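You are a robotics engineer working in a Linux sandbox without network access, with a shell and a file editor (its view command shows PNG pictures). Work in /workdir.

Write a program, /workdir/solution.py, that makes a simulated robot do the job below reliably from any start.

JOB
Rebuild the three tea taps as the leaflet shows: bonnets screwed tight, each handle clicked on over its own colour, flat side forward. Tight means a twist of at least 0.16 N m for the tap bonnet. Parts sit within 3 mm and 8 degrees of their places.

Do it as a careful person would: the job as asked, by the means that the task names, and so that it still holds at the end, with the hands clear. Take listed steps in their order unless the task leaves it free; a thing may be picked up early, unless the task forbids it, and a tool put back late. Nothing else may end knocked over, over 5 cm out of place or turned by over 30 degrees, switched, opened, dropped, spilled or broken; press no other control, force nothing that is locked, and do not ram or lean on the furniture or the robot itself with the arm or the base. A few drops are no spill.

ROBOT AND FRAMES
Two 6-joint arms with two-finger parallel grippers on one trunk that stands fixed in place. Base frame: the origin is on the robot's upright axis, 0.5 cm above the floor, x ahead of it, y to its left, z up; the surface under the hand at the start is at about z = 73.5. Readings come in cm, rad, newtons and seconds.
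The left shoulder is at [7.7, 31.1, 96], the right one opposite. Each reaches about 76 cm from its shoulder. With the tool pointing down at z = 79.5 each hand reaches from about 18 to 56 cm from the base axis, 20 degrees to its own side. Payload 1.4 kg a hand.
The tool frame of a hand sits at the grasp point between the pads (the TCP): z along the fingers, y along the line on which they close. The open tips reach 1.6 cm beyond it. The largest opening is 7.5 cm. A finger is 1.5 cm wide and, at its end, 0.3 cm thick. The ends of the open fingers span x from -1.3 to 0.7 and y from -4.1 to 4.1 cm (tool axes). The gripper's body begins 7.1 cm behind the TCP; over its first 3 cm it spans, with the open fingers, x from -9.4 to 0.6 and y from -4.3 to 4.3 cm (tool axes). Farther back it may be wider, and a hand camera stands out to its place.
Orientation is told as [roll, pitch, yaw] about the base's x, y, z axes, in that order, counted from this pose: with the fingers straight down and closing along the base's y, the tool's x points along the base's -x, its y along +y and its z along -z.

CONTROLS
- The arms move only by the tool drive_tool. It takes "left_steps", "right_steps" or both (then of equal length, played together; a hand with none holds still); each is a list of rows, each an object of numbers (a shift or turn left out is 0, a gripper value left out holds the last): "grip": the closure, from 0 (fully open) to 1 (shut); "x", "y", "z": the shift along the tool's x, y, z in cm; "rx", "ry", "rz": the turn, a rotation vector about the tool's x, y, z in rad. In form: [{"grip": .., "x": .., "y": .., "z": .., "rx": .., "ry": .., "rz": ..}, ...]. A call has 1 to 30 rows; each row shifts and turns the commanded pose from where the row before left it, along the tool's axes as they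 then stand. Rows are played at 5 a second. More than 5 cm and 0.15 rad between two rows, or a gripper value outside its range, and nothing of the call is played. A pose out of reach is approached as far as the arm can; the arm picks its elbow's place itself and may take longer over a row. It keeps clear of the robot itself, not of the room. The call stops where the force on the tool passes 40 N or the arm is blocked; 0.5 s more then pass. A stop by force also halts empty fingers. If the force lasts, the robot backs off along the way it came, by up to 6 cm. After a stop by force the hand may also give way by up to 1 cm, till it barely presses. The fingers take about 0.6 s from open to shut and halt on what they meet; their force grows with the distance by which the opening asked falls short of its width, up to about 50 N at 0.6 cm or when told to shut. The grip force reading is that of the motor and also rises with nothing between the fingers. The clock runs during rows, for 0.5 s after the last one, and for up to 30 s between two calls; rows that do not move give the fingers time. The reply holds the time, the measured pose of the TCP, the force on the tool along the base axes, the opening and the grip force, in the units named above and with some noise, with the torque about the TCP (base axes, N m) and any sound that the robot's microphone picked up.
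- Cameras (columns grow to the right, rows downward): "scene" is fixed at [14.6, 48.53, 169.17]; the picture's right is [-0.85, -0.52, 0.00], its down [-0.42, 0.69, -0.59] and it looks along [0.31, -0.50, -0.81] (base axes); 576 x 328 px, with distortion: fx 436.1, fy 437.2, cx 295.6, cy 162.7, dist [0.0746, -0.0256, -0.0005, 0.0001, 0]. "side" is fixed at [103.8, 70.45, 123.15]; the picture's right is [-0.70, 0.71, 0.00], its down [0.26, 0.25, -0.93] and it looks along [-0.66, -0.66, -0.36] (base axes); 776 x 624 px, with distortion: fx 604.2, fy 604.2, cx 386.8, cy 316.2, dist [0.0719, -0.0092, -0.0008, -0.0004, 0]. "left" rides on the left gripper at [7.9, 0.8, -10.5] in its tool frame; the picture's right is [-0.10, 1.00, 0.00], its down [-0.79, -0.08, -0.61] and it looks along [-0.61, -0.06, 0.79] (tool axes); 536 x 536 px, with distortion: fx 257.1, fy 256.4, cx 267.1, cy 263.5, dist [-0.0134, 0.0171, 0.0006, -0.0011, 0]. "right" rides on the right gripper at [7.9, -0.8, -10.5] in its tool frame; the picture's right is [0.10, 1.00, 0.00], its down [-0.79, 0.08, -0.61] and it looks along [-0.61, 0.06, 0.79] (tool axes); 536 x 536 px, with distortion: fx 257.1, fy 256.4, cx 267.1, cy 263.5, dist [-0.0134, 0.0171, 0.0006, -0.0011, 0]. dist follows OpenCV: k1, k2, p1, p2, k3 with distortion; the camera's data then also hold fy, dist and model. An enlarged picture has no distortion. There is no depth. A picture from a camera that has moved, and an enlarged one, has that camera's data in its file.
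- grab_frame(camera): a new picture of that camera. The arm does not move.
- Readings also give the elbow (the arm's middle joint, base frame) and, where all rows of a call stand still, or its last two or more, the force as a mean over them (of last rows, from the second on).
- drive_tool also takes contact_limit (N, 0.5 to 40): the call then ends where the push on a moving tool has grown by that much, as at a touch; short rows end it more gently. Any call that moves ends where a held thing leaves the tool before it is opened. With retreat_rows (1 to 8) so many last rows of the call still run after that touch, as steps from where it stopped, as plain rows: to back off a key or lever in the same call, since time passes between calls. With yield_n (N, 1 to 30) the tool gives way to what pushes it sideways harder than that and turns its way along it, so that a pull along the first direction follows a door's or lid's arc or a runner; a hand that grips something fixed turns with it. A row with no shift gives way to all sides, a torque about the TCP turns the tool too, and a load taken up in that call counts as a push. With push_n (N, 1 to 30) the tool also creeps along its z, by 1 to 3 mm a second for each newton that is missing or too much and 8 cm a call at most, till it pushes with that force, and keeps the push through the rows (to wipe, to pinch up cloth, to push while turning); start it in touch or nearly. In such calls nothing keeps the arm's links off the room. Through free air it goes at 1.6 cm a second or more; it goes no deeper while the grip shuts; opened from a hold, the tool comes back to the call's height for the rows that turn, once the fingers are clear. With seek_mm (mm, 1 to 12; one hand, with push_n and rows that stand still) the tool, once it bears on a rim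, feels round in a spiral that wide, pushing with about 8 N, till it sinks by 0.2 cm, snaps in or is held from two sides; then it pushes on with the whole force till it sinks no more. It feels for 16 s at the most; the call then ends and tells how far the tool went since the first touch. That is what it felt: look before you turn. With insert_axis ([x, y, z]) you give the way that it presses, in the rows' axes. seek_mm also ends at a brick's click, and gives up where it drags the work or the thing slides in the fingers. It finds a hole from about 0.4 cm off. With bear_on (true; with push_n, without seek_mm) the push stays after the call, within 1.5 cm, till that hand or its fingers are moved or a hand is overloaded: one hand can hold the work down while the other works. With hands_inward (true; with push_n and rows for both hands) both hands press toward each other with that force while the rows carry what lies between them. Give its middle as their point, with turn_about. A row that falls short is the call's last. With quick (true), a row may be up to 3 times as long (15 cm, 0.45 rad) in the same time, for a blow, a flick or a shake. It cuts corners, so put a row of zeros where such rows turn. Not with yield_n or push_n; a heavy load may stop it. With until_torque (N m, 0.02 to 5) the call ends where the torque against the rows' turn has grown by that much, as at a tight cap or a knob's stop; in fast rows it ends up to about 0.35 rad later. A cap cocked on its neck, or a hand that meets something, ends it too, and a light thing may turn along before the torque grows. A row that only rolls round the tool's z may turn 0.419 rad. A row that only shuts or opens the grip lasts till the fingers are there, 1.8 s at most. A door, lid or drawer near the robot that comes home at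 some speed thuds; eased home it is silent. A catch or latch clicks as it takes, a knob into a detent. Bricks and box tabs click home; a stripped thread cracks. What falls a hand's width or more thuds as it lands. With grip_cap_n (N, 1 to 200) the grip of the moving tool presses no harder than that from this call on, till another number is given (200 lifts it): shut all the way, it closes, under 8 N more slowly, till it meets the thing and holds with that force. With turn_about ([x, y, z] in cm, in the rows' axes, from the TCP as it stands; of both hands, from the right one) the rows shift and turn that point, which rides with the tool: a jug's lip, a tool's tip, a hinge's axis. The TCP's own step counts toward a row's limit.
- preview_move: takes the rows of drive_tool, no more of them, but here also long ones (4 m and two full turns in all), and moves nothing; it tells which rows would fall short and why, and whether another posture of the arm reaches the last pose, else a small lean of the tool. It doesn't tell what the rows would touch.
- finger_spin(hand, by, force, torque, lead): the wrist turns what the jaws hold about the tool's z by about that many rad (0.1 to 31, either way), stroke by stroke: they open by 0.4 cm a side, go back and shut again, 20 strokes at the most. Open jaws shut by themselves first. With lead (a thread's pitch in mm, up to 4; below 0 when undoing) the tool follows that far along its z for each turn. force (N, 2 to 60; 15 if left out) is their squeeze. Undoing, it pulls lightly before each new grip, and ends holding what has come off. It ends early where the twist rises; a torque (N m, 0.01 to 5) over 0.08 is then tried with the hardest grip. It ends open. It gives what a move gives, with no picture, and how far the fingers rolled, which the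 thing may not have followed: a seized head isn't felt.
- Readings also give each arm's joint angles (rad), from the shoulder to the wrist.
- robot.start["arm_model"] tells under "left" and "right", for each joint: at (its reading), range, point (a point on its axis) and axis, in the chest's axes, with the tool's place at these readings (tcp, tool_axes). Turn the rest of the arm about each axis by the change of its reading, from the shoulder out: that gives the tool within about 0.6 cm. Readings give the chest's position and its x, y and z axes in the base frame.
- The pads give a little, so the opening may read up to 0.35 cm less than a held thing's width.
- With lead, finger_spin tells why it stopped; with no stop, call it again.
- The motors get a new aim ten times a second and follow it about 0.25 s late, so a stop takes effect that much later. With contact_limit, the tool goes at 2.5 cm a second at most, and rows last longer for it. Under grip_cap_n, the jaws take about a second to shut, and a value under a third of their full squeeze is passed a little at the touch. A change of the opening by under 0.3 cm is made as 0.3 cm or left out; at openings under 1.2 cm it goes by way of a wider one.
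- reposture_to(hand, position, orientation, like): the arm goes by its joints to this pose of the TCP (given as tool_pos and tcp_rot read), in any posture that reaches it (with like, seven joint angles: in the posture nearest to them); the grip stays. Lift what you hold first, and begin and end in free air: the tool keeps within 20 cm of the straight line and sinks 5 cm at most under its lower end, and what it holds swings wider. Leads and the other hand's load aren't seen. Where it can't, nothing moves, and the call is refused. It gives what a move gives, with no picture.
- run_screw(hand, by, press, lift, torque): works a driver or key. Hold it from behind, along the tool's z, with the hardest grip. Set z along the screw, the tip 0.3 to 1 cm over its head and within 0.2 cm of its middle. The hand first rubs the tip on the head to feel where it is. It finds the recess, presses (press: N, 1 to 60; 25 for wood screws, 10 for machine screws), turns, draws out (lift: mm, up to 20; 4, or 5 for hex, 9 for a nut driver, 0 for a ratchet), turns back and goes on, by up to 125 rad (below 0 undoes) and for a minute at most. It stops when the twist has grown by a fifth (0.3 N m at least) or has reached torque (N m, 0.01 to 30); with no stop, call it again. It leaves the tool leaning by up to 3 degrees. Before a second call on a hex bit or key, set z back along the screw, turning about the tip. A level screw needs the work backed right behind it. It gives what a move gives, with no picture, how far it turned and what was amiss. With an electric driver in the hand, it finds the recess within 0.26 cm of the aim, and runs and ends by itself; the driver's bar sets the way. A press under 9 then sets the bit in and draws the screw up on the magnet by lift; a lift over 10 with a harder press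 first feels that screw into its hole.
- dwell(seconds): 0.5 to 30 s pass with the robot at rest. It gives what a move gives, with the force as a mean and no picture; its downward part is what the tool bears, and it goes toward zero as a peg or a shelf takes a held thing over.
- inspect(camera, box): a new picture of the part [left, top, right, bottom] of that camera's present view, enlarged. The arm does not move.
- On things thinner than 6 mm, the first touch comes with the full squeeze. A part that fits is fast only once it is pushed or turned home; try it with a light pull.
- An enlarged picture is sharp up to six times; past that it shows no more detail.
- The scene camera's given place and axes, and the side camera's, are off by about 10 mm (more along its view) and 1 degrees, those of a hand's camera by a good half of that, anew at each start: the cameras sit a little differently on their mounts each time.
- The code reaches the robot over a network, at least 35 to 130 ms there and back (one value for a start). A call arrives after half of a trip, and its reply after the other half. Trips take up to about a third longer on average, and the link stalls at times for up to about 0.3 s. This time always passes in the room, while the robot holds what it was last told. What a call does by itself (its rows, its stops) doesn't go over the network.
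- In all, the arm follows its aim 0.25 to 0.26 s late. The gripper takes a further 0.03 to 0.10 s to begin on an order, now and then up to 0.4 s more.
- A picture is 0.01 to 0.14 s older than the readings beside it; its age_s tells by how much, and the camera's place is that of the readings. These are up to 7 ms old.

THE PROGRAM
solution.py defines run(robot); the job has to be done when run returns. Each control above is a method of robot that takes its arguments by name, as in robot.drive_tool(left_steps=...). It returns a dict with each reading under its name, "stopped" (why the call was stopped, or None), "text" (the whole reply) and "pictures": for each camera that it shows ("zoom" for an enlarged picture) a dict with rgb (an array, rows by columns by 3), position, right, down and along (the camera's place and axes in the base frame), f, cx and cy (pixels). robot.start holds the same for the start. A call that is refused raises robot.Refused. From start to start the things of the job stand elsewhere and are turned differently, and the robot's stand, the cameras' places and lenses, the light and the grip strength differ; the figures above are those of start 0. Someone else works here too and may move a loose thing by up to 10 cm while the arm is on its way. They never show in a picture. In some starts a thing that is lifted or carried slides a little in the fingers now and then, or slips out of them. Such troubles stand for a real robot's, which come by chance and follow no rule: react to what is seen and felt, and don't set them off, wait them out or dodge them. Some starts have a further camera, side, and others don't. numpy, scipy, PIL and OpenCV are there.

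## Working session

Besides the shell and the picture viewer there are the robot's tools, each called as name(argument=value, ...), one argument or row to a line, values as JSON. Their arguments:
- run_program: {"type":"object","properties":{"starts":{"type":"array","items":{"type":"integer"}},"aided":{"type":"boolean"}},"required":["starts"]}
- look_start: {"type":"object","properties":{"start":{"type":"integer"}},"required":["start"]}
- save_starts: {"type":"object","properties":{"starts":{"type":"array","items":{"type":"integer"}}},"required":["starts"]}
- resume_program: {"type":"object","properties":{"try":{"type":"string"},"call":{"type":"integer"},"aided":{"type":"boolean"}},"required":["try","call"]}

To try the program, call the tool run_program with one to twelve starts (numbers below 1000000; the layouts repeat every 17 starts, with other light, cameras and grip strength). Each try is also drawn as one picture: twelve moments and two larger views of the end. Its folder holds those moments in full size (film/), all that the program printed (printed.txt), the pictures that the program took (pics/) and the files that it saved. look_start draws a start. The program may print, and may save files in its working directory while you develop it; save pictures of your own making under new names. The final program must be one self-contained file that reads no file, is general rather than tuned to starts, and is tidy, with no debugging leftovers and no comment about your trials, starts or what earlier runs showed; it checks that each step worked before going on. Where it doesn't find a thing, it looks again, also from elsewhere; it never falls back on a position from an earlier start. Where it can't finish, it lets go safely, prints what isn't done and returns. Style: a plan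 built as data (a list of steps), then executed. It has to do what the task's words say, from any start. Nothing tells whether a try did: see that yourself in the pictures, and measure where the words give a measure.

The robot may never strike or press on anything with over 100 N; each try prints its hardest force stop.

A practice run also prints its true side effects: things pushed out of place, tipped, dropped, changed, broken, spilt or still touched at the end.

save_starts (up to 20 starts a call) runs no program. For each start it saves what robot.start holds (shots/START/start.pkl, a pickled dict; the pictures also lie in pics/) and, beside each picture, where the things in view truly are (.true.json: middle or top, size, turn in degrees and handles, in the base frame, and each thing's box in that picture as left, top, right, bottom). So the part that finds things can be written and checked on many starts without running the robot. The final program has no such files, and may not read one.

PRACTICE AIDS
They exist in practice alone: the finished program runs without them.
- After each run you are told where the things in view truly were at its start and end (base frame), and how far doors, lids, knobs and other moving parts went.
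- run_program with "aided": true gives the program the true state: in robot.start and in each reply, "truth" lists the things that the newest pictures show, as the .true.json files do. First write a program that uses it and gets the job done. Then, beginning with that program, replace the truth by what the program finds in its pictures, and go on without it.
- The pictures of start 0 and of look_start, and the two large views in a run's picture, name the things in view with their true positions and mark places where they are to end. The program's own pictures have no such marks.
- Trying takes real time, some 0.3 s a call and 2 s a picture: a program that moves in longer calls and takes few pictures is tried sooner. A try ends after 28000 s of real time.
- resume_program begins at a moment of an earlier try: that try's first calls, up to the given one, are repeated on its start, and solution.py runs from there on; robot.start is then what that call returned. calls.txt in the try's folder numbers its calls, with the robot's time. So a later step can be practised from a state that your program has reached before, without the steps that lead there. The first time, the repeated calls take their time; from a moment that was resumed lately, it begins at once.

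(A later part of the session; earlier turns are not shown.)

```bash
cd /workdir && cat dev/m2*.py dev/m3*.py
```

```text
from m1_geom import *  #dev

# ---------------------------------------------------------------- shapes
# A shape is a set of solids. Seen from a point, it gives the edges that a picture should show:
# rows of place, tangent, outward direction and the tint that fades across the edge.

TINTS = {"red": (1, -0.5, -0.5), "yellow": (0.5, 0.5, -1), "green": (-0.6, 1, -0.4),
         "blue": (-1, 0, 1), "black": (-1, -1, -1), "bright": (1, 1, 1), "any": (0, 0, 0)}


def edge_rows(places, tangents, outward, tint):
    rows = np.empty((len(places), 12))
    rows[:, :3], rows[:, 3:6], rows[:, 6:9], rows[:, 9:] = places, tangents, outward, TINTS[tint]
    return rows


def line_edge(a, b, outward, tint, step):
    a, b = np.asarray(a, float), np.asarray(b, float)
    count = int(norm(b - a) / step + 0.5)
    share = (np.arange(count)[:, None] + 0.5) / max(count, 1)
    return edge_rows(a + share * (b - a), unit(b - a), outward, tint)


def arc_edge(radius, z, first, last, outward, tint, step):
    count = int(abs(last - first) * radius / step + 0.5)
    angle = first + (np.arange(count) + 0.5) / max(count, 1) * (last - first)
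    radial = np.c_[np.cos(angle), np.sin(angle), np.zeros(count)]
    return edge_rows(radial * radius + UP * z, radial[:, [1, 0, 2]] * (-1, 1, 0),
                     radial * outward[0] + UP * outward[1], tint)


class Lathe:
    """A turned solid. profile: (radius, z) from the bottom up; creases: profile index -> tint
    above that ring; bore: the radius of a hole in the top face."""

    def __init__(self, profile, tint, creases=None, bore=0):
        self.profile = np.array([(0, profile[0][1]), *profile, (0, profile[-1][1])], float)
        self.tint, self.creases, self.bore = tint, creases or {}, bore
        self.normals = unit(np.diff(self.profile, axis=0)[:, ::-1] * (1, -1))

    def edges(self, eye, step):
        if self.tint is None:
            return []
        heading, reach = np.arctan2(eye[1], eye[0]), np.hypot(eye[0], eye[1])
        (radius, z), (side, rise) = self.profile[:-1].T, self.normals.T
        facing = np.arccos(np.clip((side * radius + rise * (z - eye[2])) / (side * reach + 1e-9), -1, 1))
        rows = []
        for k, half in enumerate(facing):
            for sign in (1, -1) if 0 < half < np.pi else ():
                angle = heading + sign * half
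                axes = np.array([(np.cos(angle), np.sin(angle), 0), UP])
                rows.append(line_edge(*self.profile[k:k + 2] @ axes, self.normals[k] @ axes, self.tint, step))
        for k in range(1, len(facing)):
            below, above = self.normals[k - 1:k + 1]
            near, far = sorted(facing[k - 1:k + 1])
            for sign in (1, -1) if below[0] * above[1] > below[1] * above[0] else ():
                rows.append(arc_edge(*self.profile[k], heading + sign * near, heading + sign * far,
                                     below + above, self.tint, step))
            if k - 1 in self.creases:
                rows.append(arc_edge(*self.profile[k], heading - 0.9 * near, heading + 0.9 * near,
                                     unit(self.profile[k - 1] - self.profile[k]), self.creases[k - 1], step))
        if eye[2] - self.profile[-1, 1] > 0.15 * reach:
            rows.append(arc_edge(self.bore, self.profile[-1, 1], 0, 2 * np.pi, (1, 0), "any", step))
        return rows

    def hides(self, places, eye, margin):
        low, high = self.profile[:-1], self.profile[1:]
        tall = high[:, 1] - low[:, 1] > 1e-6
        low, high = low[tall], high[tall]
        way = eye - places
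        climb = np.where(abs(way[:, 2:]) < 1e-9, 1e-9, way[:, 2:])
        ends = np.array([low[:, 1], high[:, 1]])
        ends[0, 0] -= margin
        ends[1, -1] += margin
        first, last = np.clip(np.sort((ends[:, None] - places[:, 2:]) / climb, axis=0), 0, 1)
        slope = (high[:, 0] - low[:, 0]) / (high[:, 1] - low[:, 1])
        start, growth = low[:, 0] + margin + slope * (places[:, 2:] - low[:, 1]), slope * climb
        a = (way[:, :2] ** 2).sum(1, keepdims=True) - growth ** 2
        b = (way[:, :2] * places[:, :2]).sum(1, keepdims=True) - start * growth
        c = (places[:, :2] ** 2).sum(1, keepdims=True) - start ** 2
        t = np.array([first, last, np.clip(-b / np.maximum(a, 1e-9), first, last)])
        mouth = places + way * (self.profile[-1, 1] - places[:, 2:]) / climb
        in_bore = np.maximum(norm(places[:, :2], axis=1), norm(mouth[:, :2], axis=1) + margin) < self.bore
        return ((((a * t + 2 * b) * t + c).min(0) < 0) & (last > first)).any(1) & ~in_bore

    def distance(self, places):
        flat = np.c_[norm(places[:, :2], axis=1), places[:, 2]]
        offset, way = flat[:, None] - self.profile[:-1], np.diff(self.profile, axis=0)
        share = np.clip((offset * way).sum(2) / (way ** 2).sum(1), 0, 1)
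        inside = flat[:, 0] < np.interp(flat[:, 1], self.profile[1:-1, 1], self.profile[1:-1, 0], 0, 0)
        return norm(offset - share[..., None] * way, axis=2).min(1) * np.where(inside, -1, 1)

    def corners(self):
        angle = np.arange(16) * np.pi / 8
        return np.array([(r * np.cos(a), r * np.sin(a), z) for r, z in self.profile[1:-1] for a in angle])


class Coil(Lathe):
    """A wire wound round z. climb: (turns, z) along it. It hides things as a full cylinder would."""

    def __init__(self, radius, wire, climb):
        turns, heights = np.transpose(climb)
        super().__init__([(radius + wire, heights[0] - wire), (radius + wire, heights[-1] + wire)], "any")
        self.radius, self.wire, self.turns, self.heights = radius, wire, turns, heights

    def edges(self, eye, step):
        along = np.arange(0, self.turns[-1], 1.5 * step / (2 * np.pi * self.radius))
        radial = np.c_[np.cos(2 * np.pi * along), np.sin(2 * np.pi * along), 0 * along]
        core = radial * self.radius + UP * np.interp(along, self.turns, self.heights)[:, None]
        tangent, to_eye = unit(np.gradient(core, axis=0)), unit(eye - core)
        nearest_turn = abs(along - (self.turns[-1] if eye[2] > self.heights.mean() else 0)) < 0.9
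        front = nearest_turn | (radial @ unit(eye * (1, 1, 0)) > 0.2)
        side = unit(np.cross(tangent, to_eye))
        return [edge_rows(core + sign * self.wire * side, tangent, sign * side, "any")[front] for sign in (1, -1)]

    def hides(self, places, eye, margin):
        own = (margin < 0) & (abs(self.distance(places)) < 2.1 * self.wire)
        return super().hides(places, eye, margin) & ~own


class Block:
    """A convex solid given by its corners; with a tint, its outline shows."""

    def __init__(self, corners, tint=None):
        self.points, self.tint = np.array(corners, float), tint
        hull = ConvexHull(self.points)
        self.faces = hull.equations
        self.ridges = [(face, other, np.delete(hull.simplices[face], k))
                       for face, others in enumerate(hull.neighbors) for k, other in enumerate(others)]

    def edges(self, eye, step):
        front = self.faces[:, :3] @ eye + self.faces[:, 3] > 0
        return [line_edge(*self.points[ends], self.faces[face, :3] + self.faces[other, :3], self.tint, step)
                for face, other, ends in self.ridges if self.tint and front[face] and not front[other]]

    def hides(self, places, eye, margin):
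        height = places @ self.faces[:, :3].T + self.faces[:, 3] - margin
        rate = (eye - places) @ self.faces[:, :3].T + 1e-12
        t = -height / rate
        return np.where(rate < 0, t, 0).max(1).clip(0) < np.where(rate > 0, t, 1).min(1).clip(None, 1)

    def distance(self, places):
        return (places @ self.faces[:, :3].T + self.faces[:, 3]).max(1)

    def corners(self):
        return self.points


class Union:
    """Solids of one colour, of which only the common outline shows."""

    def __init__(self, *solids):
        self.solids, self.tint = solids, solids[0].tint

    def edges(self, eye, step):
        out = []
        for solid in self.solids:
            rows = np.vstack([np.empty((0, 12)), *solid.edges(eye, step)])
            behind = eye + 2 * (rows[:, :3] + 0.04 * unit(rows[:, 6:9]) - eye)
            rest = shape_of(*(other for other in self.solids if other is not solid))
            out.append(rows[~hidden(rest, behind, eye, 0)])
        return out

    def hides(self, places, eye, margin):
        return hidden(shape_of(*self.solids), places, eye, margin)

    def distance(self, places):
        return distance_to(shape_of(*self.solids), places)

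    def corners(self):
        return np.vstack([solid.corners() for solid in self.solids])


def box(xs, ys, zs, tint=None):
    return Block(list(itertools.product(xs, ys, zs)), tint)


def placed(shape, at):
    """A shape is a list of (solid, pose); this gives it in the frame in which it stands at `at`."""
    return [(solid, at @ p) for solid, p in shape]


def shape_of(*solids):
    return [(solid, np.eye(4)) for solid in solids]


def hidden(shape, places, eye, margin):
    out = np.zeros(len(places), bool)
    for solid, p in shape:
        back = inv(p)
        out |= solid.hides(carry(back, places), carry(back, eye), margin)
    return out


@functools.cache
def ball_round(solid):
    corners = solid.corners()
    middle = (corners.min(0) + corners.max(0)) / 2
    return middle, norm(corners - middle, axis=1).max()


def distance_to(shape, places, limit=4.0):
    out = np.full(len(places), limit)
    for solid, p in shape:
        middle, radius = ball_round(solid)
        near = np.flatnonzero(((places - carry(p, middle)) ** 2).sum(1) < (radius + limit) ** 2)
        if len(near):
            out[near] = np.minimum(out[near], solid.distance(carry(inv(p), places[near])))
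    return out


def corners_of(shape):
    return np.vstack([np.empty((0, 3))] + [carry(p, solid.corners()) for solid, p in shape])


def edges_of(shape, eye, pitch, others=()):
    """Edges of a shape that are seen from eye, about pitch (rad) apart and clear of other shapes."""
    out = [np.empty((0, 12))]
    for solid, p in shape:
        local = carry(inv(p), eye)
        for rows in solid.edges(local, pitch * max(norm(local), 8)):
            rows[:, :9] = (rows[:, :9].reshape(-1, 3) @ p[:3, :3].T).reshape(-1, 9)
            rows[:, :3] += p[:3, 3]
            out.append(rows)
    rows = np.vstack(out)
    rows = rows[~hidden(shape, rows[:, :3], eye, -0.03)]
    return rows[~hidden(others, rows[:, :3], eye, 0.08)]

from m2_shape import *  #dev

# ---------------------------------------------------------------- the things of the job
# A part's frame has z along its axis and its origin where the part bears on its seat.
# The tap stand's and the boards' frames lie on the table, x pointing away from the worker.

TAPS = {"red": 9.5, "yellow": 0.0, "green": -9.5}
NECK_TOP = 9.7
BOARD_HALF = (9.5, 8.5)
BOARD_TOP = {"drain board": 1.2, "peg board": 0.8}
BOARD_ROWS = (5.5, 0.0, -5.5)
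FULL_OPENING = 7.5

# column: where on its board; support: the least share of its edges that a picture shows; size: between the
# pads, along its axes; room: how much wider the fingers open; hold: the pads' height on it; squeeze: N.
# Its heights in the tap: clear of it, surely gone in, where lowering ends, and seated.
Kind = namedtuple("Kind", "board column support size room hold squeeze clear entered lowered seat")
KINDS = {
    "plug": Kind("drain board", -6.0, 0.28, (2.2, 2.2, 2.0), 1.6, 1.8, 12, 9.7, 9.45, 8.7, 7.0),
    "stem": Kind("drain board", 0.0, 0.47, (0.8, 0.8, 4.8), 1.6, 2.2, 45, 10.2, 9.27, 8.9, 9.0),
    "spring": Kind("drain board", 6.0, 0.27, (1.5, 1.5, 2.0), 1.4, 1.5, 18, 13.0, 10.6, 10.2, 9.36),
    "bonnet": Kind("peg board", -5.0, 0.32, (4.2, 4.2, 3.0), 1.1, 1.0, 30, 13.0, 9.65, 9.3, 8.75),
    "handle": Kind("peg board", 4.5, 0.35, (1.2, 2.85, 6.3), 1.6, 5.2, 45, 13.0, 12.2, 11.85, 11.75),
}
# How a part can lie on level ground: its lean, and its turn about its own axis, in degrees.
RESTS = {"plug": ((0, 0), (90, 0), (180, 0)), "stem": ((99, 0),), "spring": ((0, 0), (90, 0)),
         "bonnet": ((0, 0), (90, 0), (122, 0), (180, 0)), "handle": ((93, 0), (85, 90))}


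def patch(xs, ys, z, tint):
    return box(xs, ys, (z - 0.01, z), tint)


def tap_shape(colour):
    return shape_of(
        Lathe([(0.735, 3.39), (0.84, 5.6), (1.69, 6.46), (1.69, 7.28)], "black"),
        Lathe([(1.71, 7.28), (1.71, 8.29)], colour, {0: colour}),
        Lathe([(1.69, 8.29), (1.69, 8.62), (1.54, 8.72), (1.54, 9.58), (1.5, NECK_TOP)], "black",
              {0: "black"}, 1.21),
        patch((-3.99, -2.01), (-3.79, 3.79), 0.52, colour))


def stand_shape():
    along_x, along_y = turn((0, np.pi / 2, 0)), turn((np.pi / 2, 0, 0))
    shape = shape_of(patch((-4.23, 8.8), (-14.32, 14.32), 0.5, "any"))
    shape.append((Lathe([(1.58, -12.32), (1.58, 12.32)], "any"), pose((6.5, 0, 7), along_y)))
    for colour, y in TAPS.items():
        shape += placed(tap_shape(colour), pose((0, y, 0)))
        shape.append((Lathe([(0.8, 1.4), (0.8, 3.6), (1.15, 3.6), (1.15, 5)], None), pose((0, y, 7), along_x)))
    post = Lathe([(1.6, 0.5), (1.6, 0.8), (1, 0.8), (1, 6)], None)
    return shape + [(post, pose((6.5, y, 0))) for y in (-4.75, 4.75)]


def board_shape(name):
    (x, y), top = BOARD_HALF, BOARD_TOP[name]
    return shape_of(box((-x, x), (-y, y), (0, top), "blue"))


@functools.cache
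def handle_shape(colour):
    levels = ((0.605, 0.88, 1.2), (0.62, 1.44, 6.0), (0.52, 1.2, 6.4))
    corners = [(a * x, b * y, z) for thick, wide, z in levels for a in (1, -1) for b in (1, -1)
               for x, y in ((thick, wide - 0.15), (thick - 0.15, wide))]
    return shape_of(Union(Lathe([(0.92, 0), (0.92, 1.27)], colour), Block(corners, colour)),
                    patch((-0.55, 0.55), (-1.15, 1.15), 6.4, "any"))


PART_SHAPES = {
    "plug": shape_of(Lathe([(0.86, 0), (1.15, 0.39), (1.15, 2)], "red", {2: "any"}, 0.44)),
    "stem": shape_of(Lathe([(0.22, -0.8), (0.39, -0.55), (0.39, 0), (0.95, 0), (0.95, 0.31), (0.4, 0.31), (0.4, 3.75),
                            (0.26, 4)], "any")),
    "spring": [(Coil(0.655, 0.093, [(0, 0.095), (0.6, 0.11), (5.4, 1.89), (6, 1.905)]), flat_pose(0, 0, 0, -np.pi / 2))],
    "bonnet": shape_of(Lathe([(2.09, 0), (2.09, 1.6), (1.2, 3)], "any", {1: "any", 2: "any"}, 0.476)),
}


FIXTURE_SHAPES = {"stand": stand_shape(), **{name: board_shape(name) for name in BOARD_TOP}}


class Part:
    """A loose part. It lies at `at` in the frame of `on`: a board, the stand or a hand; None while it is lost.
    fast: screwed tight or clicked on; stray: away from its place on the board; missing: sought in vain."""

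    def __init__(self, name, on, at):
        self.name, self.kind, self.on, self.at = name, KINDS[name], on, at
        self.colour, self.tap = "any", None
        self.fast = self.stray = self.missing = False

    @property
    def shape(self):
        return handle_shape(self.colour) if self.name == "handle" else PART_SHAPES[self.name]

    @property
    def middle(self):
        return ball_round(self.shape[0][0])[0]

    def width(self, grips):
        """How wide it is between the pads in these grips, which are poses of the tool in its frame."""
        return norm(grips[..., :3, 1] * self.kind.size, axis=-1)

    def gape(self, grips):
        return np.minimum(self.width(grips) + self.kind.room, FULL_OPENING).round(1)

    def rests(self, yaws):
        """The poses in which it can lie on level ground with its middle over the origin."""
        poses = [pose(rotation=turn((0, lean * DEG, 0)) @ turn(UP * spin * DEG)) @ pose(-self.middle)
                 for lean, spin in RESTS[self.name]]
        return [flat_pose(0, 0, -corners_of(placed(self.shape, p))[:, 2].min(), yaw) @ p for p in poses for yaw in yaws]

    @property
    def rise(self):
        """How far it is above its seat in the tap."""
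        return self.at[2, 3] - self.kind.seat

    @property
    def sits(self):
        """Whether it is down in its tap and upright."""
        return bool(self.tap) and self.at[2, 3] < self.kind.entered + 0.1 and lean_of(self.at) < 7 * DEG


@functools.cache
def hand_shape(opening):
    """Both fingers and the gripper's body in the tool frame."""
    levels = ((1.6, 0.6, -0.5, -0.04, 0.26), (-0.93, 0.62, -2.79, 0.07, 0.68), (-2.6, 0.64, -4.24, 0.14, 1.33),
              (-4.0, 0.65, -5.73, 0.2, 1.91), (-6.0, 0.6, -9.0, 0.25, 2.8))
    shape = shape_of(box((-9.4, 0.6), (-7, 7), (-12, -5.9)))
    for side in (1, -1):
        rings = [[(x, side * (opening / 2 + y), z) for x in (front, back) for y in (inner, outer)]
                 for z, front, back, inner, outer in levels]
        shape += shape_of(Union(*(Block(rings[k] + rings[k + 1], "black" if k < 3 else None) for k in range(4))))
    return shape


def board_pattern():
    x, y = BOARD_HALF
    return [((-x - 3, x + 3), (-y - 3, y + 3), "any"), ((-x, x), (-y, y), "blue")]


def stand_pattern():
    labels = [((-4, -2), (y - 3.8, y + 3.8), colour) for colour, y in TAPS.items()]
    return [((-4.2, 0), (-14.3, 14.3), "any"), *labels]
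```

```bash
cd /workdir && cat dev/m4*.py dev/m5*.py
```

```text
from m3_things import *  #dev

# ---------------------------------------------------------------- fitting shapes to pictures

Fit = namedtuple("Fit", "pose cov support count")
Sight = namedtuple("Sight", "view camera others")


class View:
    """A picture without distortion. The camera's frame is right, down, along."""

    def __init__(self, picture):
        self.rgb = np.asarray(picture["rgb"])
        self.f, self.centre = picture["f"], np.array([picture["cx"], picture["cy"]]) - 0.3
        self.size = np.array(self.rgb.shape[1::-1])
        axes = np.array([picture["right"], picture["down"], picture["along"]]).T
        self.stated = pose(picture["position"], Rotation.from_matrix(axes).as_matrix())
        self.smooth = cv2.GaussianBlur(self.rgb.astype(np.float32), (0, 0), 0.7)
        self.slopes = [cv2.Sobel(self.smooth, -1, *order, scale=0.125) for order in ((1, 0), (0, 1))]

    def project(self, points):
        return self.f * points[..., :2] / np.maximum(points[..., 2:], 1e-3) + self.centre

    def rays(self, pixels):
        flat = (np.asarray(pixels, float) - self.centre) / self.f
        return unit(np.concatenate([flat, np.ones_like(flat[..., :1])], -1))

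    def shows(self, pixels, border=2):
        return ((pixels > border) & (pixels < self.size - 1 - border)).all(-1)

    def strength(self, pixels, normals, tints):
        """For a row of pixels per edge: the slope across that edge, and how much it looks like it."""
        gx, gy = (cv2.remap(slope, pixels.astype(np.float32), None, cv2.INTER_LINEAR) for slope in self.slopes)
        nx, ny = normals[:, 0, None, None], normals[:, 1, None, None]
        across = gx * nx + gy * ny
        size, sideways = norm(across, axis=2) + 1e-6, norm(gy * nx - gx * ny, axis=2)
        fading = -np.einsum("ijk,ik->ij", across, unit(tints)) / size
        sense = np.where(tints.any(1)[:, None], np.clip(fading * 5 + 0.3, 0, 1), 1)
        straight = np.clip(1.5 - 2 * sideways / size, 0, 1)
        return size, sense * straight * size ** 2 / (size ** 2 + 25) * (0.7 + 0.3 * size / (size + 25))


class Trace:
    """The edges of a shape at a pose as one sight should show them."""

    def __init__(self, shape, at, sight, spacing):
        self.view, lens = sight.view, inv(sight.camera) @ at
        rows = edges_of(shape, inv(lens)[:3, 3], spacing / self.view.f, placed(sight.others, inv(at)))
        rows = rows[self.view.shows(self.view.project(carry(lens, rows[:, :3])), 3)]
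        self.places, self.tints = rows[:, :3], rows[:, 9:]
        points = carry(lens, self.places)
        self.pixels = self.view.project(points)
        plane = np.cross(points, rows[:, 3:6] @ lens[:3, :3].T)
        plane *= np.where((plane * (rows[:, 6:9] @ lens[:3, :3].T)).sum(1, keepdims=True) < 0, -1, 1)
        plane /= norm(plane[:, :2], axis=1, keepdims=True) + 1e-12
        self.normals = plane[:, :2]
        pull = plane @ lens[:3, :3] * self.view.f / points[:, 2:]
        self.jacobian = np.c_[pull, np.cross(self.places, pull)]

    def profile(self, reach):
        offsets = np.arange(-reach, reach + 1.0)
        pixels = self.pixels[:, None] + self.normals[:, None] * offsets[:, None]
        return self.view.strength(pixels, self.normals, self.tints)

    def peaks(self, reach):
        """Offsets (px, outward) and scores of the picture's edges that lie across each edge."""
        size, score = self.profile(reach)
        before, here, after = size[:, :-2], size[:, 1:-1], size[:, 2:]
        score = score[:, 1:-1] * ((here >= before) & (here > after))
        nearby = cv2.dilate(size, np.ones((1, 9)))[:, 1:-1]
        offsets = np.arange(1 - reach, reach) + (0.5 * (after - before) / (2 * here - before - after + 1e-9)).clip(-1, 1)
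        return offsets, score * np.clip(3 * here / nearby - 0.3, 0, 1)


def refine(shape, guess, cov, sights, start=None, blurs=(5, 3, 1.6, 1.0), spacing=4):
    """Pulls a shape's edges onto the pictures' edges, from coarse to fine; guess and cov are the prior."""
    at, prior = guess if start is None else start, inv(cov)
    for blur in blurs:
        traces = [t for t in (Trace(shape, at, sight, spacing) for sight in sights) if len(t.pixels)]
        if not traces:
            return Fit(guess, cov, 0.0, 0)
        offsets, scores = (np.vstack(part) for part in zip(*(t.peaks(int(3 * blur + 4)) for t in traces)))
        jacobian = np.vstack([t.jacobian for t in traces])
        gone, step = to_twist(inv(guess) @ at), np.zeros(6)
        for width in np.linspace(1.2, 0.8, 6) * blur:
            weights = scores * np.exp(-0.5 * ((offsets - (jacobian @ step)[:, None]) / width) ** 2)
            total = weights.sum(1)
            target = (weights * offsets).sum(1) / (total + 1e-9)
            trust = total / (total + 0.3) / (1.5 * width) ** 2
            information = jacobian.T @ (jacobian * trust[:, None]) + prior
            step = np.linalg.solve(information, jacobian.T @ (trust * target) - prior @ gone)
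        at = at @ from_twist(step)
    near = np.exp(-0.5 * ((offsets - (jacobian @ step)[:, None]) / 1.2) ** 2)
    return Fit(at, inv(information), float((scores * near).max(1).mean()), len(jacobian))


def slide(shape, guess, sight, reach, best=3):
    """Poses that best overlay the picture when the shape's image slides by up to reach pixels."""
    trace = Trace(shape, guess, sight, 6)
    if len(trace.pixels) < 8:
        return []
    pick = slice(None, None, 1 + len(trace.pixels) // 400)
    line = np.arange(-reach, reach + 1, 2.0)
    shifts = np.dstack(np.meshgrid(line, line)).reshape(-1, 2)
    score = sight.view.strength(trace.pixels[pick, None] + shifts, trace.normals[pick], trace.tints[pick])[1]
    score = cv2.GaussianBlur(score.mean(0).reshape(len(line), -1), (0, 0), 1.0)
    tops = np.where(score == cv2.dilate(score, np.ones((3, 3))), score, 0).ravel()
    middle = trace.pixels.mean(0)
    swings = [align(sight.view.rays(middle), sight.view.rays(middle + shifts[k])) for k in np.argsort(-tops)[:best]]
    return [sight.camera @ pose(rotation=swing) @ inv(sight.camera) @ guess for swing in swings]


def locate(shape, guess, cov, sight, reach):
    """The best fit of a shape whose image may lie up to reach pixels from the guess."""
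    def merit(fit):
        gone = to_twist(inv(guess) @ fit.pose)
        return fit.support - 0.015 * np.sqrt(gone @ inv(cov) @ gone)

    fits = [refine(shape, guess, cov, [sight], start, spacing=6) for start in [guess, *slide(shape, guess, sight, reach)]]
    return refine(shape, guess, cov, [sight], max(fits, key=merit).pose, (2, 1.2, 0.8))


def sweep(shape, rests, cells, sight, slack):
    """Tries a shape in each of its rests on each spot of each cell (a cluster of spots), and gives the best pose
    for each rest and cell, the likeliest first. An edge counts if it is within slack pixels."""
    view, lens, tint = sight.view, inv(sight.camera), np.array([TINTS[shape[0][0].tint]], float)
    grid, ways = np.dstack(np.meshgrid(*(np.arange(0, size, 2) for size in view.size))), np.arange(16) * np.pi / 8
    maps = [view.strength(grid, np.array([[np.cos(way), np.sin(way)]]), tint)[1] for way in ways]
    maps = np.array([cv2.blur(cv2.dilate(one, np.ones((int(slack) | 1,) * 2)), (3, 3)) for one in maps])
    found = []
    for spots, rest in itertools.product(cells, rests):
        trace = Trace(shape, pose(spots.mean(0)) @ rest, sight._replace(others=()), 6)
        outline = (trace.tints == tint).all(1)
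        if outline.sum() > 12:
            shifts = view.project(carry(lens, spots)) - view.project(carry(lens, spots.mean(0)))
            x, y = ((trace.pixels[outline, None] + shifts + 1).clip(0, view.size - 1) / 2).astype(int).T
            way = np.round(np.arctan2(*trace.normals[outline].T[::-1]) / ways[1]).astype(int)
            scores = maps[way, y, x].mean(1)
            found.append((scores.max(), pose(spots[scores.argmax()]) @ rest))
    return [at for _, at in sorted(found, key=lambda pair: -pair[0])]


def chroma(rgb):
    """Colour apart from brightness."""
    return (rgb - rgb.mean(-1, keepdims=True)) / (rgb.mean(-1, keepdims=True) + 25)


def match_pattern(sight, pattern, z, yaws, best=3):
    """Level poses at which a flat pattern of (xs, ys, tint) patches best matches the picture."""
    cells = np.moveaxis(np.mgrid[15:90:0.5, -65:65:0.5, z:z + 1:2][..., 0], 0, -1)
    pixels = sight.view.project(carry(inv(sight.camera), cells))
    seen = chroma(cv2.remap(sight.view.smooth, pixels.astype(np.float32), None, cv2.INTER_LINEAR))
    inside = sight.view.shows(pixels)
    seen[~inside] = np.median(seen[inside], axis=0)
    spots, scores = np.moveaxis(np.mgrid[-18:18.1:0.5, -18:18.1:0.5], 0, -1), []
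    for yaw in yaws:
        x, y = np.moveaxis(spots @ turn(UP * yaw)[:2, :2], -1, 0)
        mask, model = np.zeros(x.shape, bool), np.zeros(x.shape + (3,))
        for xs, ys, tint in pattern:
            within = (xs[0] < x) & (x < xs[1]) & (ys[0] < y) & (y < ys[1])
            mask[within], model[within] = True, TINTS[tint]
        model[mask] -= model[mask].mean(0)
        agreement = sum(cv2.filter2D(seen[..., k], -1, model[..., k]) for k in range(3)) / norm(model)
        variance = cv2.filter2D(seen ** 2, -1, mask * 1.0) - cv2.filter2D(seen, -1, mask * 1.0) ** 2 / mask.sum()
        scores.append(agreement / np.sqrt(variance.sum(-1) + 0.01 * mask.sum()))
    scores, found = np.array(scores), []
    for _ in range(best):
        k, i, j = np.unravel_index(scores.argmax(), scores.shape)
        found.append(flat_pose(*cells[i, j], yaws[k]))
        scores[:, norm(cells - cells[i, j], axis=-1) < 5] = -1
    return found
from m4_vision import *  #dev

# ---------------------------------------------------------------- moving an arm

JOINTS = [0, 1, 3, 4, 5, 6]
FRICTION_LAG = np.array([3, 15, 7, 7, 5, 4]) * 1e-3
BACKLASH = np.array([2.7, 0, 0, 0, 1, 0]) * 1e-3
STIFFNESS = np.array([80, 80, 80, 10, 10, 10]) * 100.0
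LEAST_ROOM = np.array([0.05, 0.05, 0.2, 0.06, 0.15, 0.06])
EASY_ROOM = np.array([0.3, 0.3, 1.15, 0.3, 0.6, 0.3])
TURNING_COST = np.array([0.3, 0, 0, 0, 0.2, 0.08])


def tool_rotation(yaw, tilt):
    """Fingers down, then tilted so that they point outward along yaw; they close level."""
    return turn(UP * yaw) @ turn((0, -tilt, 0)) @ TOOL_DOWN


class Chain:
    """An arm's kinematics. Joint angles and poses may come in stacks."""

    def __init__(self, start, side):
        model = start["arm_model"][side]
        chest = pose(start["chest position"], Rotation.from_matrix(np.transpose(start["chest axes"])).as_matrix())
        self.home, self.range = np.array(model["at"])[JOINTS], np.array(model["range"])[JOINTS].T
        self.ahead = self.home * (0, 1, 1, 1, 1, 0)
        self.points = carry(chest, model["point"])[JOINTS]
        self.axes = unit(np.array(model["axis"])[JOINTS]) @ chest[:3, :3].T
        self.tool = chest @ pose(model["tcp"], Rotation.from_matrix(np.transpose(model["tool_axes"])).as_matrix())

    def forward(self, angles):
        """The tool's pose and the Jacobian."""
        moved, points, axes = np.broadcast_to(np.eye(4), angles.shape[:-1] + (4, 4)), [], []
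        for point, axis, angle in zip(self.points, self.axes, np.moveaxis(angles - self.home, -1, 0)):
            points.append(moved[..., :3, :3] @ point + moved[..., :3, 3])
            axes.append(moved[..., :3, :3] @ axis)
            screw = np.zeros((4, 4))
            screw[:3, :3], screw[:3, 3] = np.cross(np.eye(3), axis), np.cross(point, axis)
            angle = angle[..., None, None]
            moved = moved @ (np.eye(4) + np.sin(angle) * screw + (1 - np.cos(angle)) * (screw @ screw))
        tool, points, axes = moved @ self.tool, np.stack(points, -1), np.stack(axes, -1)
        return tool, np.concatenate([np.cross(axes, tool[..., :3, 3:] - points, axis=-2), axes], -2)

    def solve(self, goals, seed=None):
        """Joint angles for poses, and how far (cm) they miss."""
        seed = self.ahead if seed is None else seed
        angles, weight = np.broadcast_to(seed, goals.shape[:-2] + (6,)), np.repeat([1.0, 20.0], 3)
        for _ in range(30):
            tool, jacobian = self.forward(angles)
            swing = turn_vector(goals[..., :3, :3] @ np.swapaxes(tool[..., :3, :3], -1, -2))
            error = np.concatenate([(goals - tool)[..., :3, 3], swing], -1) * weight
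            if abs(error).max() < 1e-3:
                break
            pull = np.swapaxes(jacobian, -1, -2) * weight
            step = np.linalg.solve(pull @ np.swapaxes(pull, -1, -2) + 0.5 * np.eye(6), pull @ error[..., None])[..., 0]
            angles = np.clip(angles + step / np.maximum(1, abs(step).max(-1, keepdims=True) / 0.3),
                             self.range[0] + (0, 0, 0.1, 0, 0, 0), self.range[1])
        return angles, norm(error, axis=-1)

    def strain(self, goals):
        """How near poses bring the joints to their ends and the elbow to stretching; inf out of reach."""
        angles, miss = self.solve(goals)
        room = np.minimum(angles - self.range[0], self.range[1] - angles)
        reached = (miss < 0.05) & (room > LEAST_ROOM).all(-1)
        strain = np.maximum(1 - room / EASY_ROOM, 0) ** 2 + TURNING_COST * (angles - self.ahead) ** 2
        return np.where(reached, strain.sum(-1), np.inf)


class Arm:
    """Moves an arm whose joints lag and sag, and whose hand is turned against its readings by skew."""

    def __init__(self, robot, side):
        self.robot, self.side, self.chain = robot, side, Chain(robot.start, side)
        self.skew, self.sag, self.angles = np.eye(4), np.zeros(6), self.chain.home
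        self.take(robot.start)
        self.aim = self.read

    def take(self, reply):
        own = {key.split("_", 1)[1]: value for key, value in reply.items() if key.startswith(self.side + "_")}
        self.read = pose(own["tool_pos"], Rotation.from_euler("xyz", own["tcp_rot"]).as_matrix() @ TOOL_DOWN)
        motors = self.chain.solve(self.read, np.array(own["joint angles"])[JOINTS])[0]
        self.angles = np.clip(self.angles, motors - BACKLASH, motors + BACKLASH)
        self.posture = self.chain.forward(self.angles)[0]
        self.force, self.torque = np.array(own["ft_force"]), np.array(own["ft_torque"])
        self.opening, self.stopped = own["grip_width"], reply.get("stopped")
        note_move(self, reply)  #dev

    @property
    def tool(self):
        return self.posture @ self.skew

    def play(self, aims, opening=None, **options):
        """Leads the commanded pose through the aims."""
        rows = []
        for aim in aims:
            twist = to_twist(inv(self.aim) @ aim)
            count = int(max(norm(twist[:3]) / 4.9, norm(twist[3:]) / 0.145)) + 1
            for k in range(count):
                row = np.r_[turn(-twist[3:] * k / count) @ twist[:3], twist[3:]] / count
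                rows.append(dict(zip(("x", "y", "z", "rx", "ry", "rz"), row.tolist())))
            self.aim = aim
        if opening is not None:
            rows[0]["grip"] = float(np.clip(1 - opening / FULL_OPENING, 0, 1))
        for first in range(0, len(rows), 30):
            self.take(self.robot.drive_tool(**{self.side + "_steps": rows[first:first + 30]}, **options))
            if self.stopped:
                self.aim = self.read
                break

    def follow(self, poses, push=0.0, learn=0.0, **options):
        """Takes the tool through poses, ahead by what friction holds back and by what it takes to push down
        (N). The share learn of the miss that remains is put down to sag."""
        before, trend, aims = self.angles, 0, []
        for angles in self.chain.solve(np.array(poses) @ inv(self.skew))[0]:
            trend = np.clip(trend + (angles - before) / 0.0025, -2, 2)
            load = -push * self.chain.forward(angles)[1][2] / STIFFNESS
            aims.append(self.chain.forward(angles + (FRICTION_LAG + BACKLASH) * np.tanh(trend) + self.sag + load)[0])
            before = angles
        self.play(aims, **options)
        if not self.stopped:
            self.sag = np.clip(self.sag + learn * np.clip(before - self.angles, -0.01, 0.01), -0.02, 0.02)

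    def relax(self):
        self.follow([self.tool])

    def grip(self, opening, squeeze=15):
        """Moves the fingers and waits till they rest."""
        self.play([self.aim], opening, grip_cap_n=squeeze)
        for _ in range(6):
            before = self.opening
            if abs(before - opening) < 0.15:
                break
            self.take(self.robot.dwell(seconds=0.5))
            if abs(self.opening - before) < 0.03:
                break

    def line(self, start, goal, step):
        shift, swing = (goal - start)[:3, 3], turn_vector(goal[:3, :3] @ start[:3, :3].T)
        count = int(max(norm(shift) / step, norm(swing) / 0.12)) + 1
        return [pose(start[:3, 3] + share * shift, turn(share * swing) @ start[:3, :3])
                for share in np.arange(1, count + 1) / count]

    def arc(self, start, goal):
        """The way between two poses on which all joints turn evenly."""
        first, last = self.chain.solve(np.array([start, goal]) @ inv(self.skew))[0]
        count = int(norm((last - first) / (0.06, 0.07, 0.08, 0.12, 0.12, 0.13))) + 2
        return list(self.chain.forward(np.linspace(first, last, count)[1:])[0] @ self.skew)

    def go(self, goal, step=3.0, **options):
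        self.follow(self.line(self.tool, goal, step), **options)

    def misses(self, goal, point):
        """How far (cm) this point of the tool frame is from where goal puts it; height and turn count less."""
        shift = carry(goal, point) - carry(self.tool, point)
        return max(norm(shift * (1, 1, 0.5)), 4 * norm(to_twist(inv(goal) @ self.tool)[3:]))

    def settle(self, goal, point, within):
        for _ in range(5):
            if self.misses(goal, point) < within:
                break
            self.go(goal, step=1.0, learn=0.2)
```

```bash
cd /workdir && cat dev/m6*.py dev/m8*.py
```

```text
from m5_arm import *  #dev

# ---------------------------------------------------------------- an arm with its camera

PAD = np.array([-0.1, 0.0, 1.25])
ALONG_FINGERS = np.array([np.sin(23 * DEG), 0, np.cos(23 * DEG)])
TABLE_HEIGHT = 73.5


class Trouble(Exception):
    """A step did not work."""


class SeeingArm(Arm):
    """Readings are off by more than the parts allow, so each arm keeps the places of the stand and the
    boards as its own camera last showed them, and looks again after every longer move."""

    def __init__(self, robot, side, parts):
        self.parts, self.places, self.seen_from = parts, {}, {}
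        super().__init__(robot, side)
        self.outward = 1 if side == "left" else -1
        self.wide = View(robot.start["pictures"][side])
        self.mount = inv(self.read) @ self.wide.stated

    @property
    def camera(self):
        return self.tool @ self.mount

    @property
    def held(self):
        return next((part for part in self.parts if part.on == self.side), None)

    def frame(self, name):
        return self.tool if name == self.side else self.places[name]

    def where(self, part):
        return self.frame(part.on) @ part.at

    def nearest(self, point):
        """The stand or board that is nearest to a point."""
        return min(self.places, key=lambda name: distance_to(placed(FIXTURE_SHAPES[name], self.places[name]), point[None], 99.0))

    def shape(self, name, but=None):
        """A board, the stand or this hand with the parts on it."""
        bare = hand_shape(round(self.opening, 1)) if name == self.side else FIXTURE_SHAPES[name]
        return bare + [s for part in self.parts if part.on == name and part is not but
                       for s in placed(part.shape, part.at)]

    def landmark(self, name):
        """The bare stand, or a board with the parts on it."""
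        return FIXTURE_SHAPES[name] if name == "stand" else self.shape(name)

    def things(self, but=None):
        """All on the table but a part or a landmark."""
        return [s for name, at in self.places.items()
                for s in placed(self.shape(name, but)[len(self.landmark(name)) if name == but else 0:], at)]

    def sight(self, view, but=None):
        return Sight(view, self.camera, self.things(but) + placed(self.shape(self.side, but), self.tool))

    def picture(self, points=None):
        """The whole view, or an enlargement that holds these points."""
        low, high = np.zeros(2), self.wide.size
        if points is not None:
            pixels = self.wide.project(carry(inv(self.camera), points))
            half = np.clip(np.ptp(pixels, axis=0).max() / 2 + 22, 60, high.min() / 2)
            middle = np.clip((pixels.min(0) + pixels.max(0)) / 2, half, high - half)
            low, high = middle - half, middle + half
        reply = self.robot.inspect(camera=self.side, box=[int(edge) for edge in (*low, *high)])
        note_pic(self, reply, mount=self.mount, places=dict(self.places), zoom=points is not None, parts=[(p.name, p.on, p.at, p.colour) for p in self.parts], fits=[])  #dev
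        return View(reply["pictures"]["zoom"])

    def calibrate(self):
        """Finds how the camera sits on the hand from where it shows the fingers."""
        doubt = spread((0.35, 0.35, 0.7), 0.4 * DEG, self.mount)
        fit = locate(hand_shape(self.opening), np.eye(4), doubt, Sight(self.picture(), self.mount, ()), 36)
        say('mount', self.side, to_twist(fit.pose) * [1, 1, 1, 57, 57, 57], fit.support)  #dev
        if fit.support > 0.55:
            self.mount = inv(fit.pose) @ self.mount
        return fit.support > 0.55

    def anchor(self, name, at):
        """What stands on the table is level: any lean that it seems to have is the hand's."""
        level = about(self.tool[:3, 3], align(at[:3, 2], UP))
        self.skew = inv(self.posture) @ level @ self.tool
        self.places[name], self.seen_from[name] = level @ at, self.tool

    def find(self, name, view):
        """Searches a picture for the stand or a board."""
        sight = self.sight(view, name)
        if name == "stand":
            guesses = match_pattern(sight, stand_pattern(), TABLE_HEIGHT + 1, np.arange(-60, 61, 5) * DEG)
        else:
            spots = match_pattern(sight, board_pattern(), TABLE_HEIGHT + 1, np.arange(-45, 45, 5) * DEG)
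            guesses = [spot @ flat_pose(0, 0, 0, k * np.pi / 2) for spot in spots for k in range(4)]
        fits = []
        for guess in (raised(guess, -1) for guess in guesses):
            doubt = spread(1.0, (0, 0, 0.1)) + spread(0.5, 3 * DEG, inv(guess) @ self.tool)
            fits.append(locate(self.landmark(name), guess, doubt, sight, 10))
        fit = max(fits, key=lambda fit: fit.support * min(fit.count, 150))
        note_fit(name, fit)  #dev
        say('find', len(LOG) - 1, self.side, name, np.array([f.support for f in fits]), fit.count)  #dev
        found = fit.support > 0.5 and fit.count > 100
        if found:
            self.anchor(name, fit.pose)
        return found

    def look(self, name):
        """Measures the place of the stand or a board afresh."""
        guess, gone = self.places[name], to_twist(inv(self.seen_from.get(name, np.eye(4))) @ self.tool)
        far = min(norm(gone[:3]) + 15 * norm(gone[3:]), 25)
        doubt = spread(0.15 + 0.04 * far, (0.3 + 0.07 * far) * DEG, inv(guess) @ self.tool)
        fit = locate(self.landmark(name), guess, doubt, self.sight(self.picture(), name), 8 + far)
        note_fit(name, fit)  #dev
        say('   look', len(LOG) - 1, name, fit.support, fit.count, 'shift', carry(fit.pose @ inv(guess), self.tool[:3, 3]) - self.tool[:3, 3], to_twist(inv(guess) @ fit.pose)[3:] / DEG)  #dev
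        seen = fit.support > 0.42 and fit.count > 60
        if seen:
            self.anchor(name, fit.pose)
        return seen

    def examine(self, part, doubt, others=()):
        """Fits a part to an enlarged picture; doubt is a covariance in the part's frame. Unless the fit is
        a good one, the other poses are tried as well."""
        frame, shape, fits = self.frame(part.on), part.shape, []
        if part is self.held and part.name == "plug":
            shape = placed(shape, inv(part.at) @ np.diag([1, min(self.opening + 0.13, 2.3) / 2.3, 1, 1]) @ part.at)
        sight = self.sight(self.picture(corners_of(placed(shape, self.where(part)))), part)
        reach = 0.65 * sight.view.f / norm((self.where(part) - self.camera)[:3, 3])
        for at in (part.at, *others):
            fit = locate(shape, frame @ at, doubt, sight, reach)
            fits.append(fit._replace(support=(fit.support - 0.03 * bool(fits)) * min(fit.count / 50, 1)))
            if fits[0].support > 1.5 * part.kind.support:
                break
        fit = max(fits, key=lambda fit: fit.support)
        note_fit(self.parts.index(part), fit); guess = self.where(part)  #dev
        say('   examine', len(LOG) - 1, part.name, part.on, fit.support, fit.count, 'moved', carry(fit.pose, part.middle) - carry(guess, part.middle), turn_vector((fit.pose @ inv(guess))[:3, :3]) / DEG, 'alt', [f is fit for f in fits].index(True), true_near(part, fit.pose))  #dev
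        if fit.support > part.kind.support:
            part.at = inv(frame) @ fit.pose
        return fit.support > part.kind.support

    def colours(self, points):
        """The colours that the camera shows at these points."""
        view = self.picture(points)
        pixels = view.project(carry(inv(self.camera), points))[None].astype(np.float32)
        return chroma(cv2.remap(cv2.medianBlur(view.smooth, 5), pixels, None, cv2.INTER_LINEAR))[0]

    def outline(self, opening):
        """Points all over the fingers, the gripper's body and the camera."""
        points = [carry(self.mount, list(itertools.product((-2, 0, 2), (-2, 0, 2), (-3, 0.5))))]
        for solid, _ in hand_shape(round(opening, 1)):
            for corners in (block.points for block in getattr(solid, "solids", [solid])):
                points += [(a + b) / 2 for a, b in itertools.combinations_with_replacement(corners, 2)]
        return np.unique(np.vstack(points).round(1), axis=0)

    def clearance(self, poses, points, but=None):
        """For each pose of the tool, how far these points of it surely stay from the table and the things."""
        places = np.vstack([carry(p, points) for p in poses])
        table = self.places[self.nearest(poses[0][:3, 3])][2, 3]
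        gaps = np.minimum(distance_to(self.things(but), places), places[:, 2] - table)
        return (gaps.reshape(len(poses), -1) - 0.05 * norm((points - PAD) * (1, 0, 1), axis=1)).min(1)

    def costs(self, part, ats, grips):
        """How awkward it is to come down to a part at these poses in these grips (stacks that broadcast); inf where
        it can't be done. The camera should not swing out beyond the boards, where other things stand."""
        poses = ats @ grips
        flat, gapes = poses.reshape(-1, 4, 4), np.broadcast_to(part.gape(grips), poses.shape[:-2]).ravel()
        across = inv(self.places["stand"])
        bench, lens = corners_of(placed(self.things(), across))[:, 1], (across @ flat @ self.mount)[:, 1, 3]
        costs = 0.5 * (1 + flat[:, 2, :3] @ ALONG_FINGERS) + 3 * flat[:, 2, 1] ** 2
        costs += np.where((flat[:, 2, 2] < -0.25) & (abs(flat[:, 2, 1]) < 0.5),
                          0.03 * (lens - lens.clip(bench.min(), bench.max())) ** 2, np.inf)
        for height, weight in ((0, 1.0), (2.5, 0.2), (5.5, 0.2)):
            if (live := np.isfinite(costs)).any():
                costs[live] += weight * self.chain.strain(raised(flat[live], height) @ inv(self.skew))
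            for gape in np.unique(gapes[np.isfinite(costs)]):
                live = np.isfinite(costs) & (gapes == gape)
                gap = self.clearance(raised(flat[live], height + 0.3), self.outline(gape), part)
                costs[live] += weight * np.where(gap > 0.1, np.maximum(0.8 - gap, 0) ** 2, np.inf)
        return costs.reshape(poses.shape[:-2])

    def travel(self, goal, opening=None):
        """Up, across and down, as high as it takes to stay clear of things."""
        load = corners_of(placed(self.held.shape, self.held.at) if self.held else [])[::3]
        points, ends = np.vstack([self.outline(max(self.opening, opening or 0)), load]), (self.tool, goal)
        for height in min(end[2, 3] for end in ends) + np.arange(0, 24, 1.5):
            tops = [raised(end, max(height - end[2, 3], 0)) for end in ends]
            across = self.arc(*tops)
            if not self.places or self.clearance([tops[0], *across], points).min() > 1.6:
                break
        self.follow(self.line(self.tool, tops[0], 2) + across + self.line(tops[1], goal, 2), learn=0.3, opening=opening)
        if self.stopped:
            raise Trouble("the arm was stopped on its way")

    def stand_at(self, x, y, z, yaw, tilt, opening=None):
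        """Goes to a pose given for the left arm, or to its mirror image."""
        self.travel(pose((x, y * self.outward, z), tool_rotation(yaw * self.outward * DEG, tilt * DEG)), opening)
from m7_work import *  #dev

# ---------------------------------------------------------------- parts that were moved or have fallen

TILE = 12.0
FREE_SPOTS = ((31, 20), (27, 13), (24, 24))
REGRIP_COST = 2.0


def square(step, count):
    """Offsets on a level square grid, the nearest first."""
    line = step * (np.arange(count) - (count - 1) / 2)
    return np.array(sorted(itertools.product(line, line, [0]), key=norm))


class Retriever(Hand):
    """A hand that finds stray parts and lays them down anew till it can take them the right way up."""

    def on_ground(self, spots):
        """The spots, sunk to the table, a board or the stand's plate."""
        heights = np.zeros(len(spots))
        for name, at in self.places.items():
            slab, local = FIXTURE_SHAPES[name][0][0].corners(), carry(inv(at), spots)
            heights[((local > slab.min(0)) & (local < slab.max(0)))[:, :2].all(1)] = slab[:, 2].max()
        return np.c_[spots[:, :2], heights + self.places[self.nearest(spots[0])][2, 3]]

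    def peer_at(self, spot, aside):
        """Holds the camera high over the near side of the table, with the spot between the open fingers."""
        x, y = np.clip(spot[0] - 4, 26, 42), np.clip(spot[1] * self.outward + aside, -4, 30)
        yaw = np.clip(np.arctan2(spot[1] * self.outward - y, spot[0] - x + 8) / DEG, -50, 50)
        self.stand_at(x, y, TABLE_HEIGHT + 21, yaw, np.clip(spot[0] - 55, 0, 15), FULL_OPENING)
        self.look(self.nearest(spot))

    def scan(self, part, spot):
        """Searches a tile of the table round a spot for a lost part. Gives the best fit."""
        cells = [self.on_ground(spot + cell + square(TILE / 51, 17)) for cell in square(TILE / 3, 3)]
        radius = ball_round(part.shape[0][0])[1]
        sight = self.sight(self.picture(spot + square(TILE + radius, 2)))
        lying = [rest for rest in part.rests(SPINS[::2]) if abs(rest[2, 2]) < 0.9]
        standing = part.rests([0]) + [flat_pose(0, 0, 0, yaw) for yaw in SPINS[:18:3 if part.name == "handle" else 18]]
        slack = 0.11 * radius * sight.view.f / norm(spot - self.camera[:3, 3])
        guesses = sweep(part.shape, lying + standing, cells, sight, slack)
        gaps = distance_to(self.things(), np.array([carry(guess, part.middle) for guess in guesses]).reshape(-1, 3))
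        fits = [Fit(None, None, 0.0, 0)]
        for guess in [guess for guess, gap in zip(guesses, gaps) if gap > 0.3][:20]:
            doubt = spread((0.4, 0.4, 0.15), (0.07, 0.07, 0.15), pose(part.middle, guess[:3, :3].T))
            fit = refine(part.shape, guess, doubt, [sight], spacing=3)
            whole = len(edges_of(placed(part.shape, fit.pose), self.camera[:3, 3], 3 / sight.view.f))
            fits.append(fit._replace(support=fit.support * min(fit.count / whole + 0.3, 1)))
        best = max(fits, key=lambda fit: fit.support); LOG[-1].update(scan=(self.parts.index(part), spot))  #dev
        if best.count: note_fit(self.parts.index(part), best); say('   SCAN', len(LOG) - 1, best.support, int(lean_of(best.pose) / DEG), true_near(part, best.pose).split(' d ')[-1])  #dev
        return max(fits, key=lambda fit: fit.support)

    def confirm(self, part, at, tap=None):
        """Checks by an enlarged picture whether a lost part is at this pose, and notes it there if so."""
        last, part.on = part.at, self.nearest(at[:3, 3])
        part.at, part.tap, part.stray = inv(self.places[part.on]) @ at, tap, not tap
        if not self.see_resting(part):
            part.on, part.at, part.tap = None, last, None
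        return bool(part.on)

    def putting_costs(self, part, taps, grips):
        """For each grip, how awkward it is to bring the part in it to the worst of these taps."""
        return 1.5 * np.max([self.tap_costs(part, tap, grips).min(-1) for tap in taps], axis=0)

    def detours(self, part, taps):
        """The poses in which the part can be laid on a free spot of the table, and the cost of getting it to
        the taps from each of them and from each row of grips."""
        spots = self.on_ground(np.array([(x, y * self.outward, TABLE_HEIGHT) for x, y in FREE_SPOTS]))
        rests = pose(spots[distance_to(self.things(part), spots, 6.0).argmax()]) @ np.array(part.rests(SPINS[::3]))
        grips = grips_on(part.kind)[:, ::9]
        laying = self.costs(part, rests[:, None, None], grips)
        from_grips = self.putting_costs(part, taps, grips[:, :2])
        laying = np.minimum(laying[..., :2], laying[..., 2:])
        if part.name != "handle":
            laying[:] = laying.min(-1, keepdims=True)
        for _ in range(4):
            from_rests = (laying + from_grips).min((1, 2))
            from_grips = np.minimum(from_grips, REGRIP_COST + (laying + from_rests[:, None, None]).min(0))
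        return rests, from_rests, np.tile(from_grips.repeat(9, axis=1), 2)

    def lay_down(self, taps):
        """Lays the held part on the table, in the way that is best for getting it to the taps."""
        part = self.held
        self.see_held()
        rests, onward, _ = self.detours(part, taps)
        rests = rests[:, None] @ [flat_pose(0, 0, 0, spin) for spin in SPINS[::18 if part.name == "handle" else 1]]
        costs = self.costs(part, raised(rests, 0.3), inv(part.at)) + np.minimum(onward, 99)[:, None]
        say('   LAY', costs.min(), int(lean_of(rests[cheapest(costs)]) / DEG))  #dev
        if np.isfinite(costs.min()):
            goal = rests[cheapest(costs)] @ inv(part.at)
        else:
            goal = pose(carry(rests[0, 0], part.middle) + UP * 1.5, tool_rotation(0, 0))
        lowest = corners_of(placed(part.shape, goal @ part.at))[:, 2].min() - self.on_ground(goal[None, :3, 3])[0, 2]
        self.travel(raised(goal, 1.5 - lowest))
        self.lower(raised(goal, -0.8 - lowest), LIGHT_PUSH)
        self.go(raised(self.tool, 0.05))
        self.let_go(self.nearest(goal[:3, 3]))
        if not self.see_resting(part):
            self.lose(part, "did not stay where it was laid")
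```

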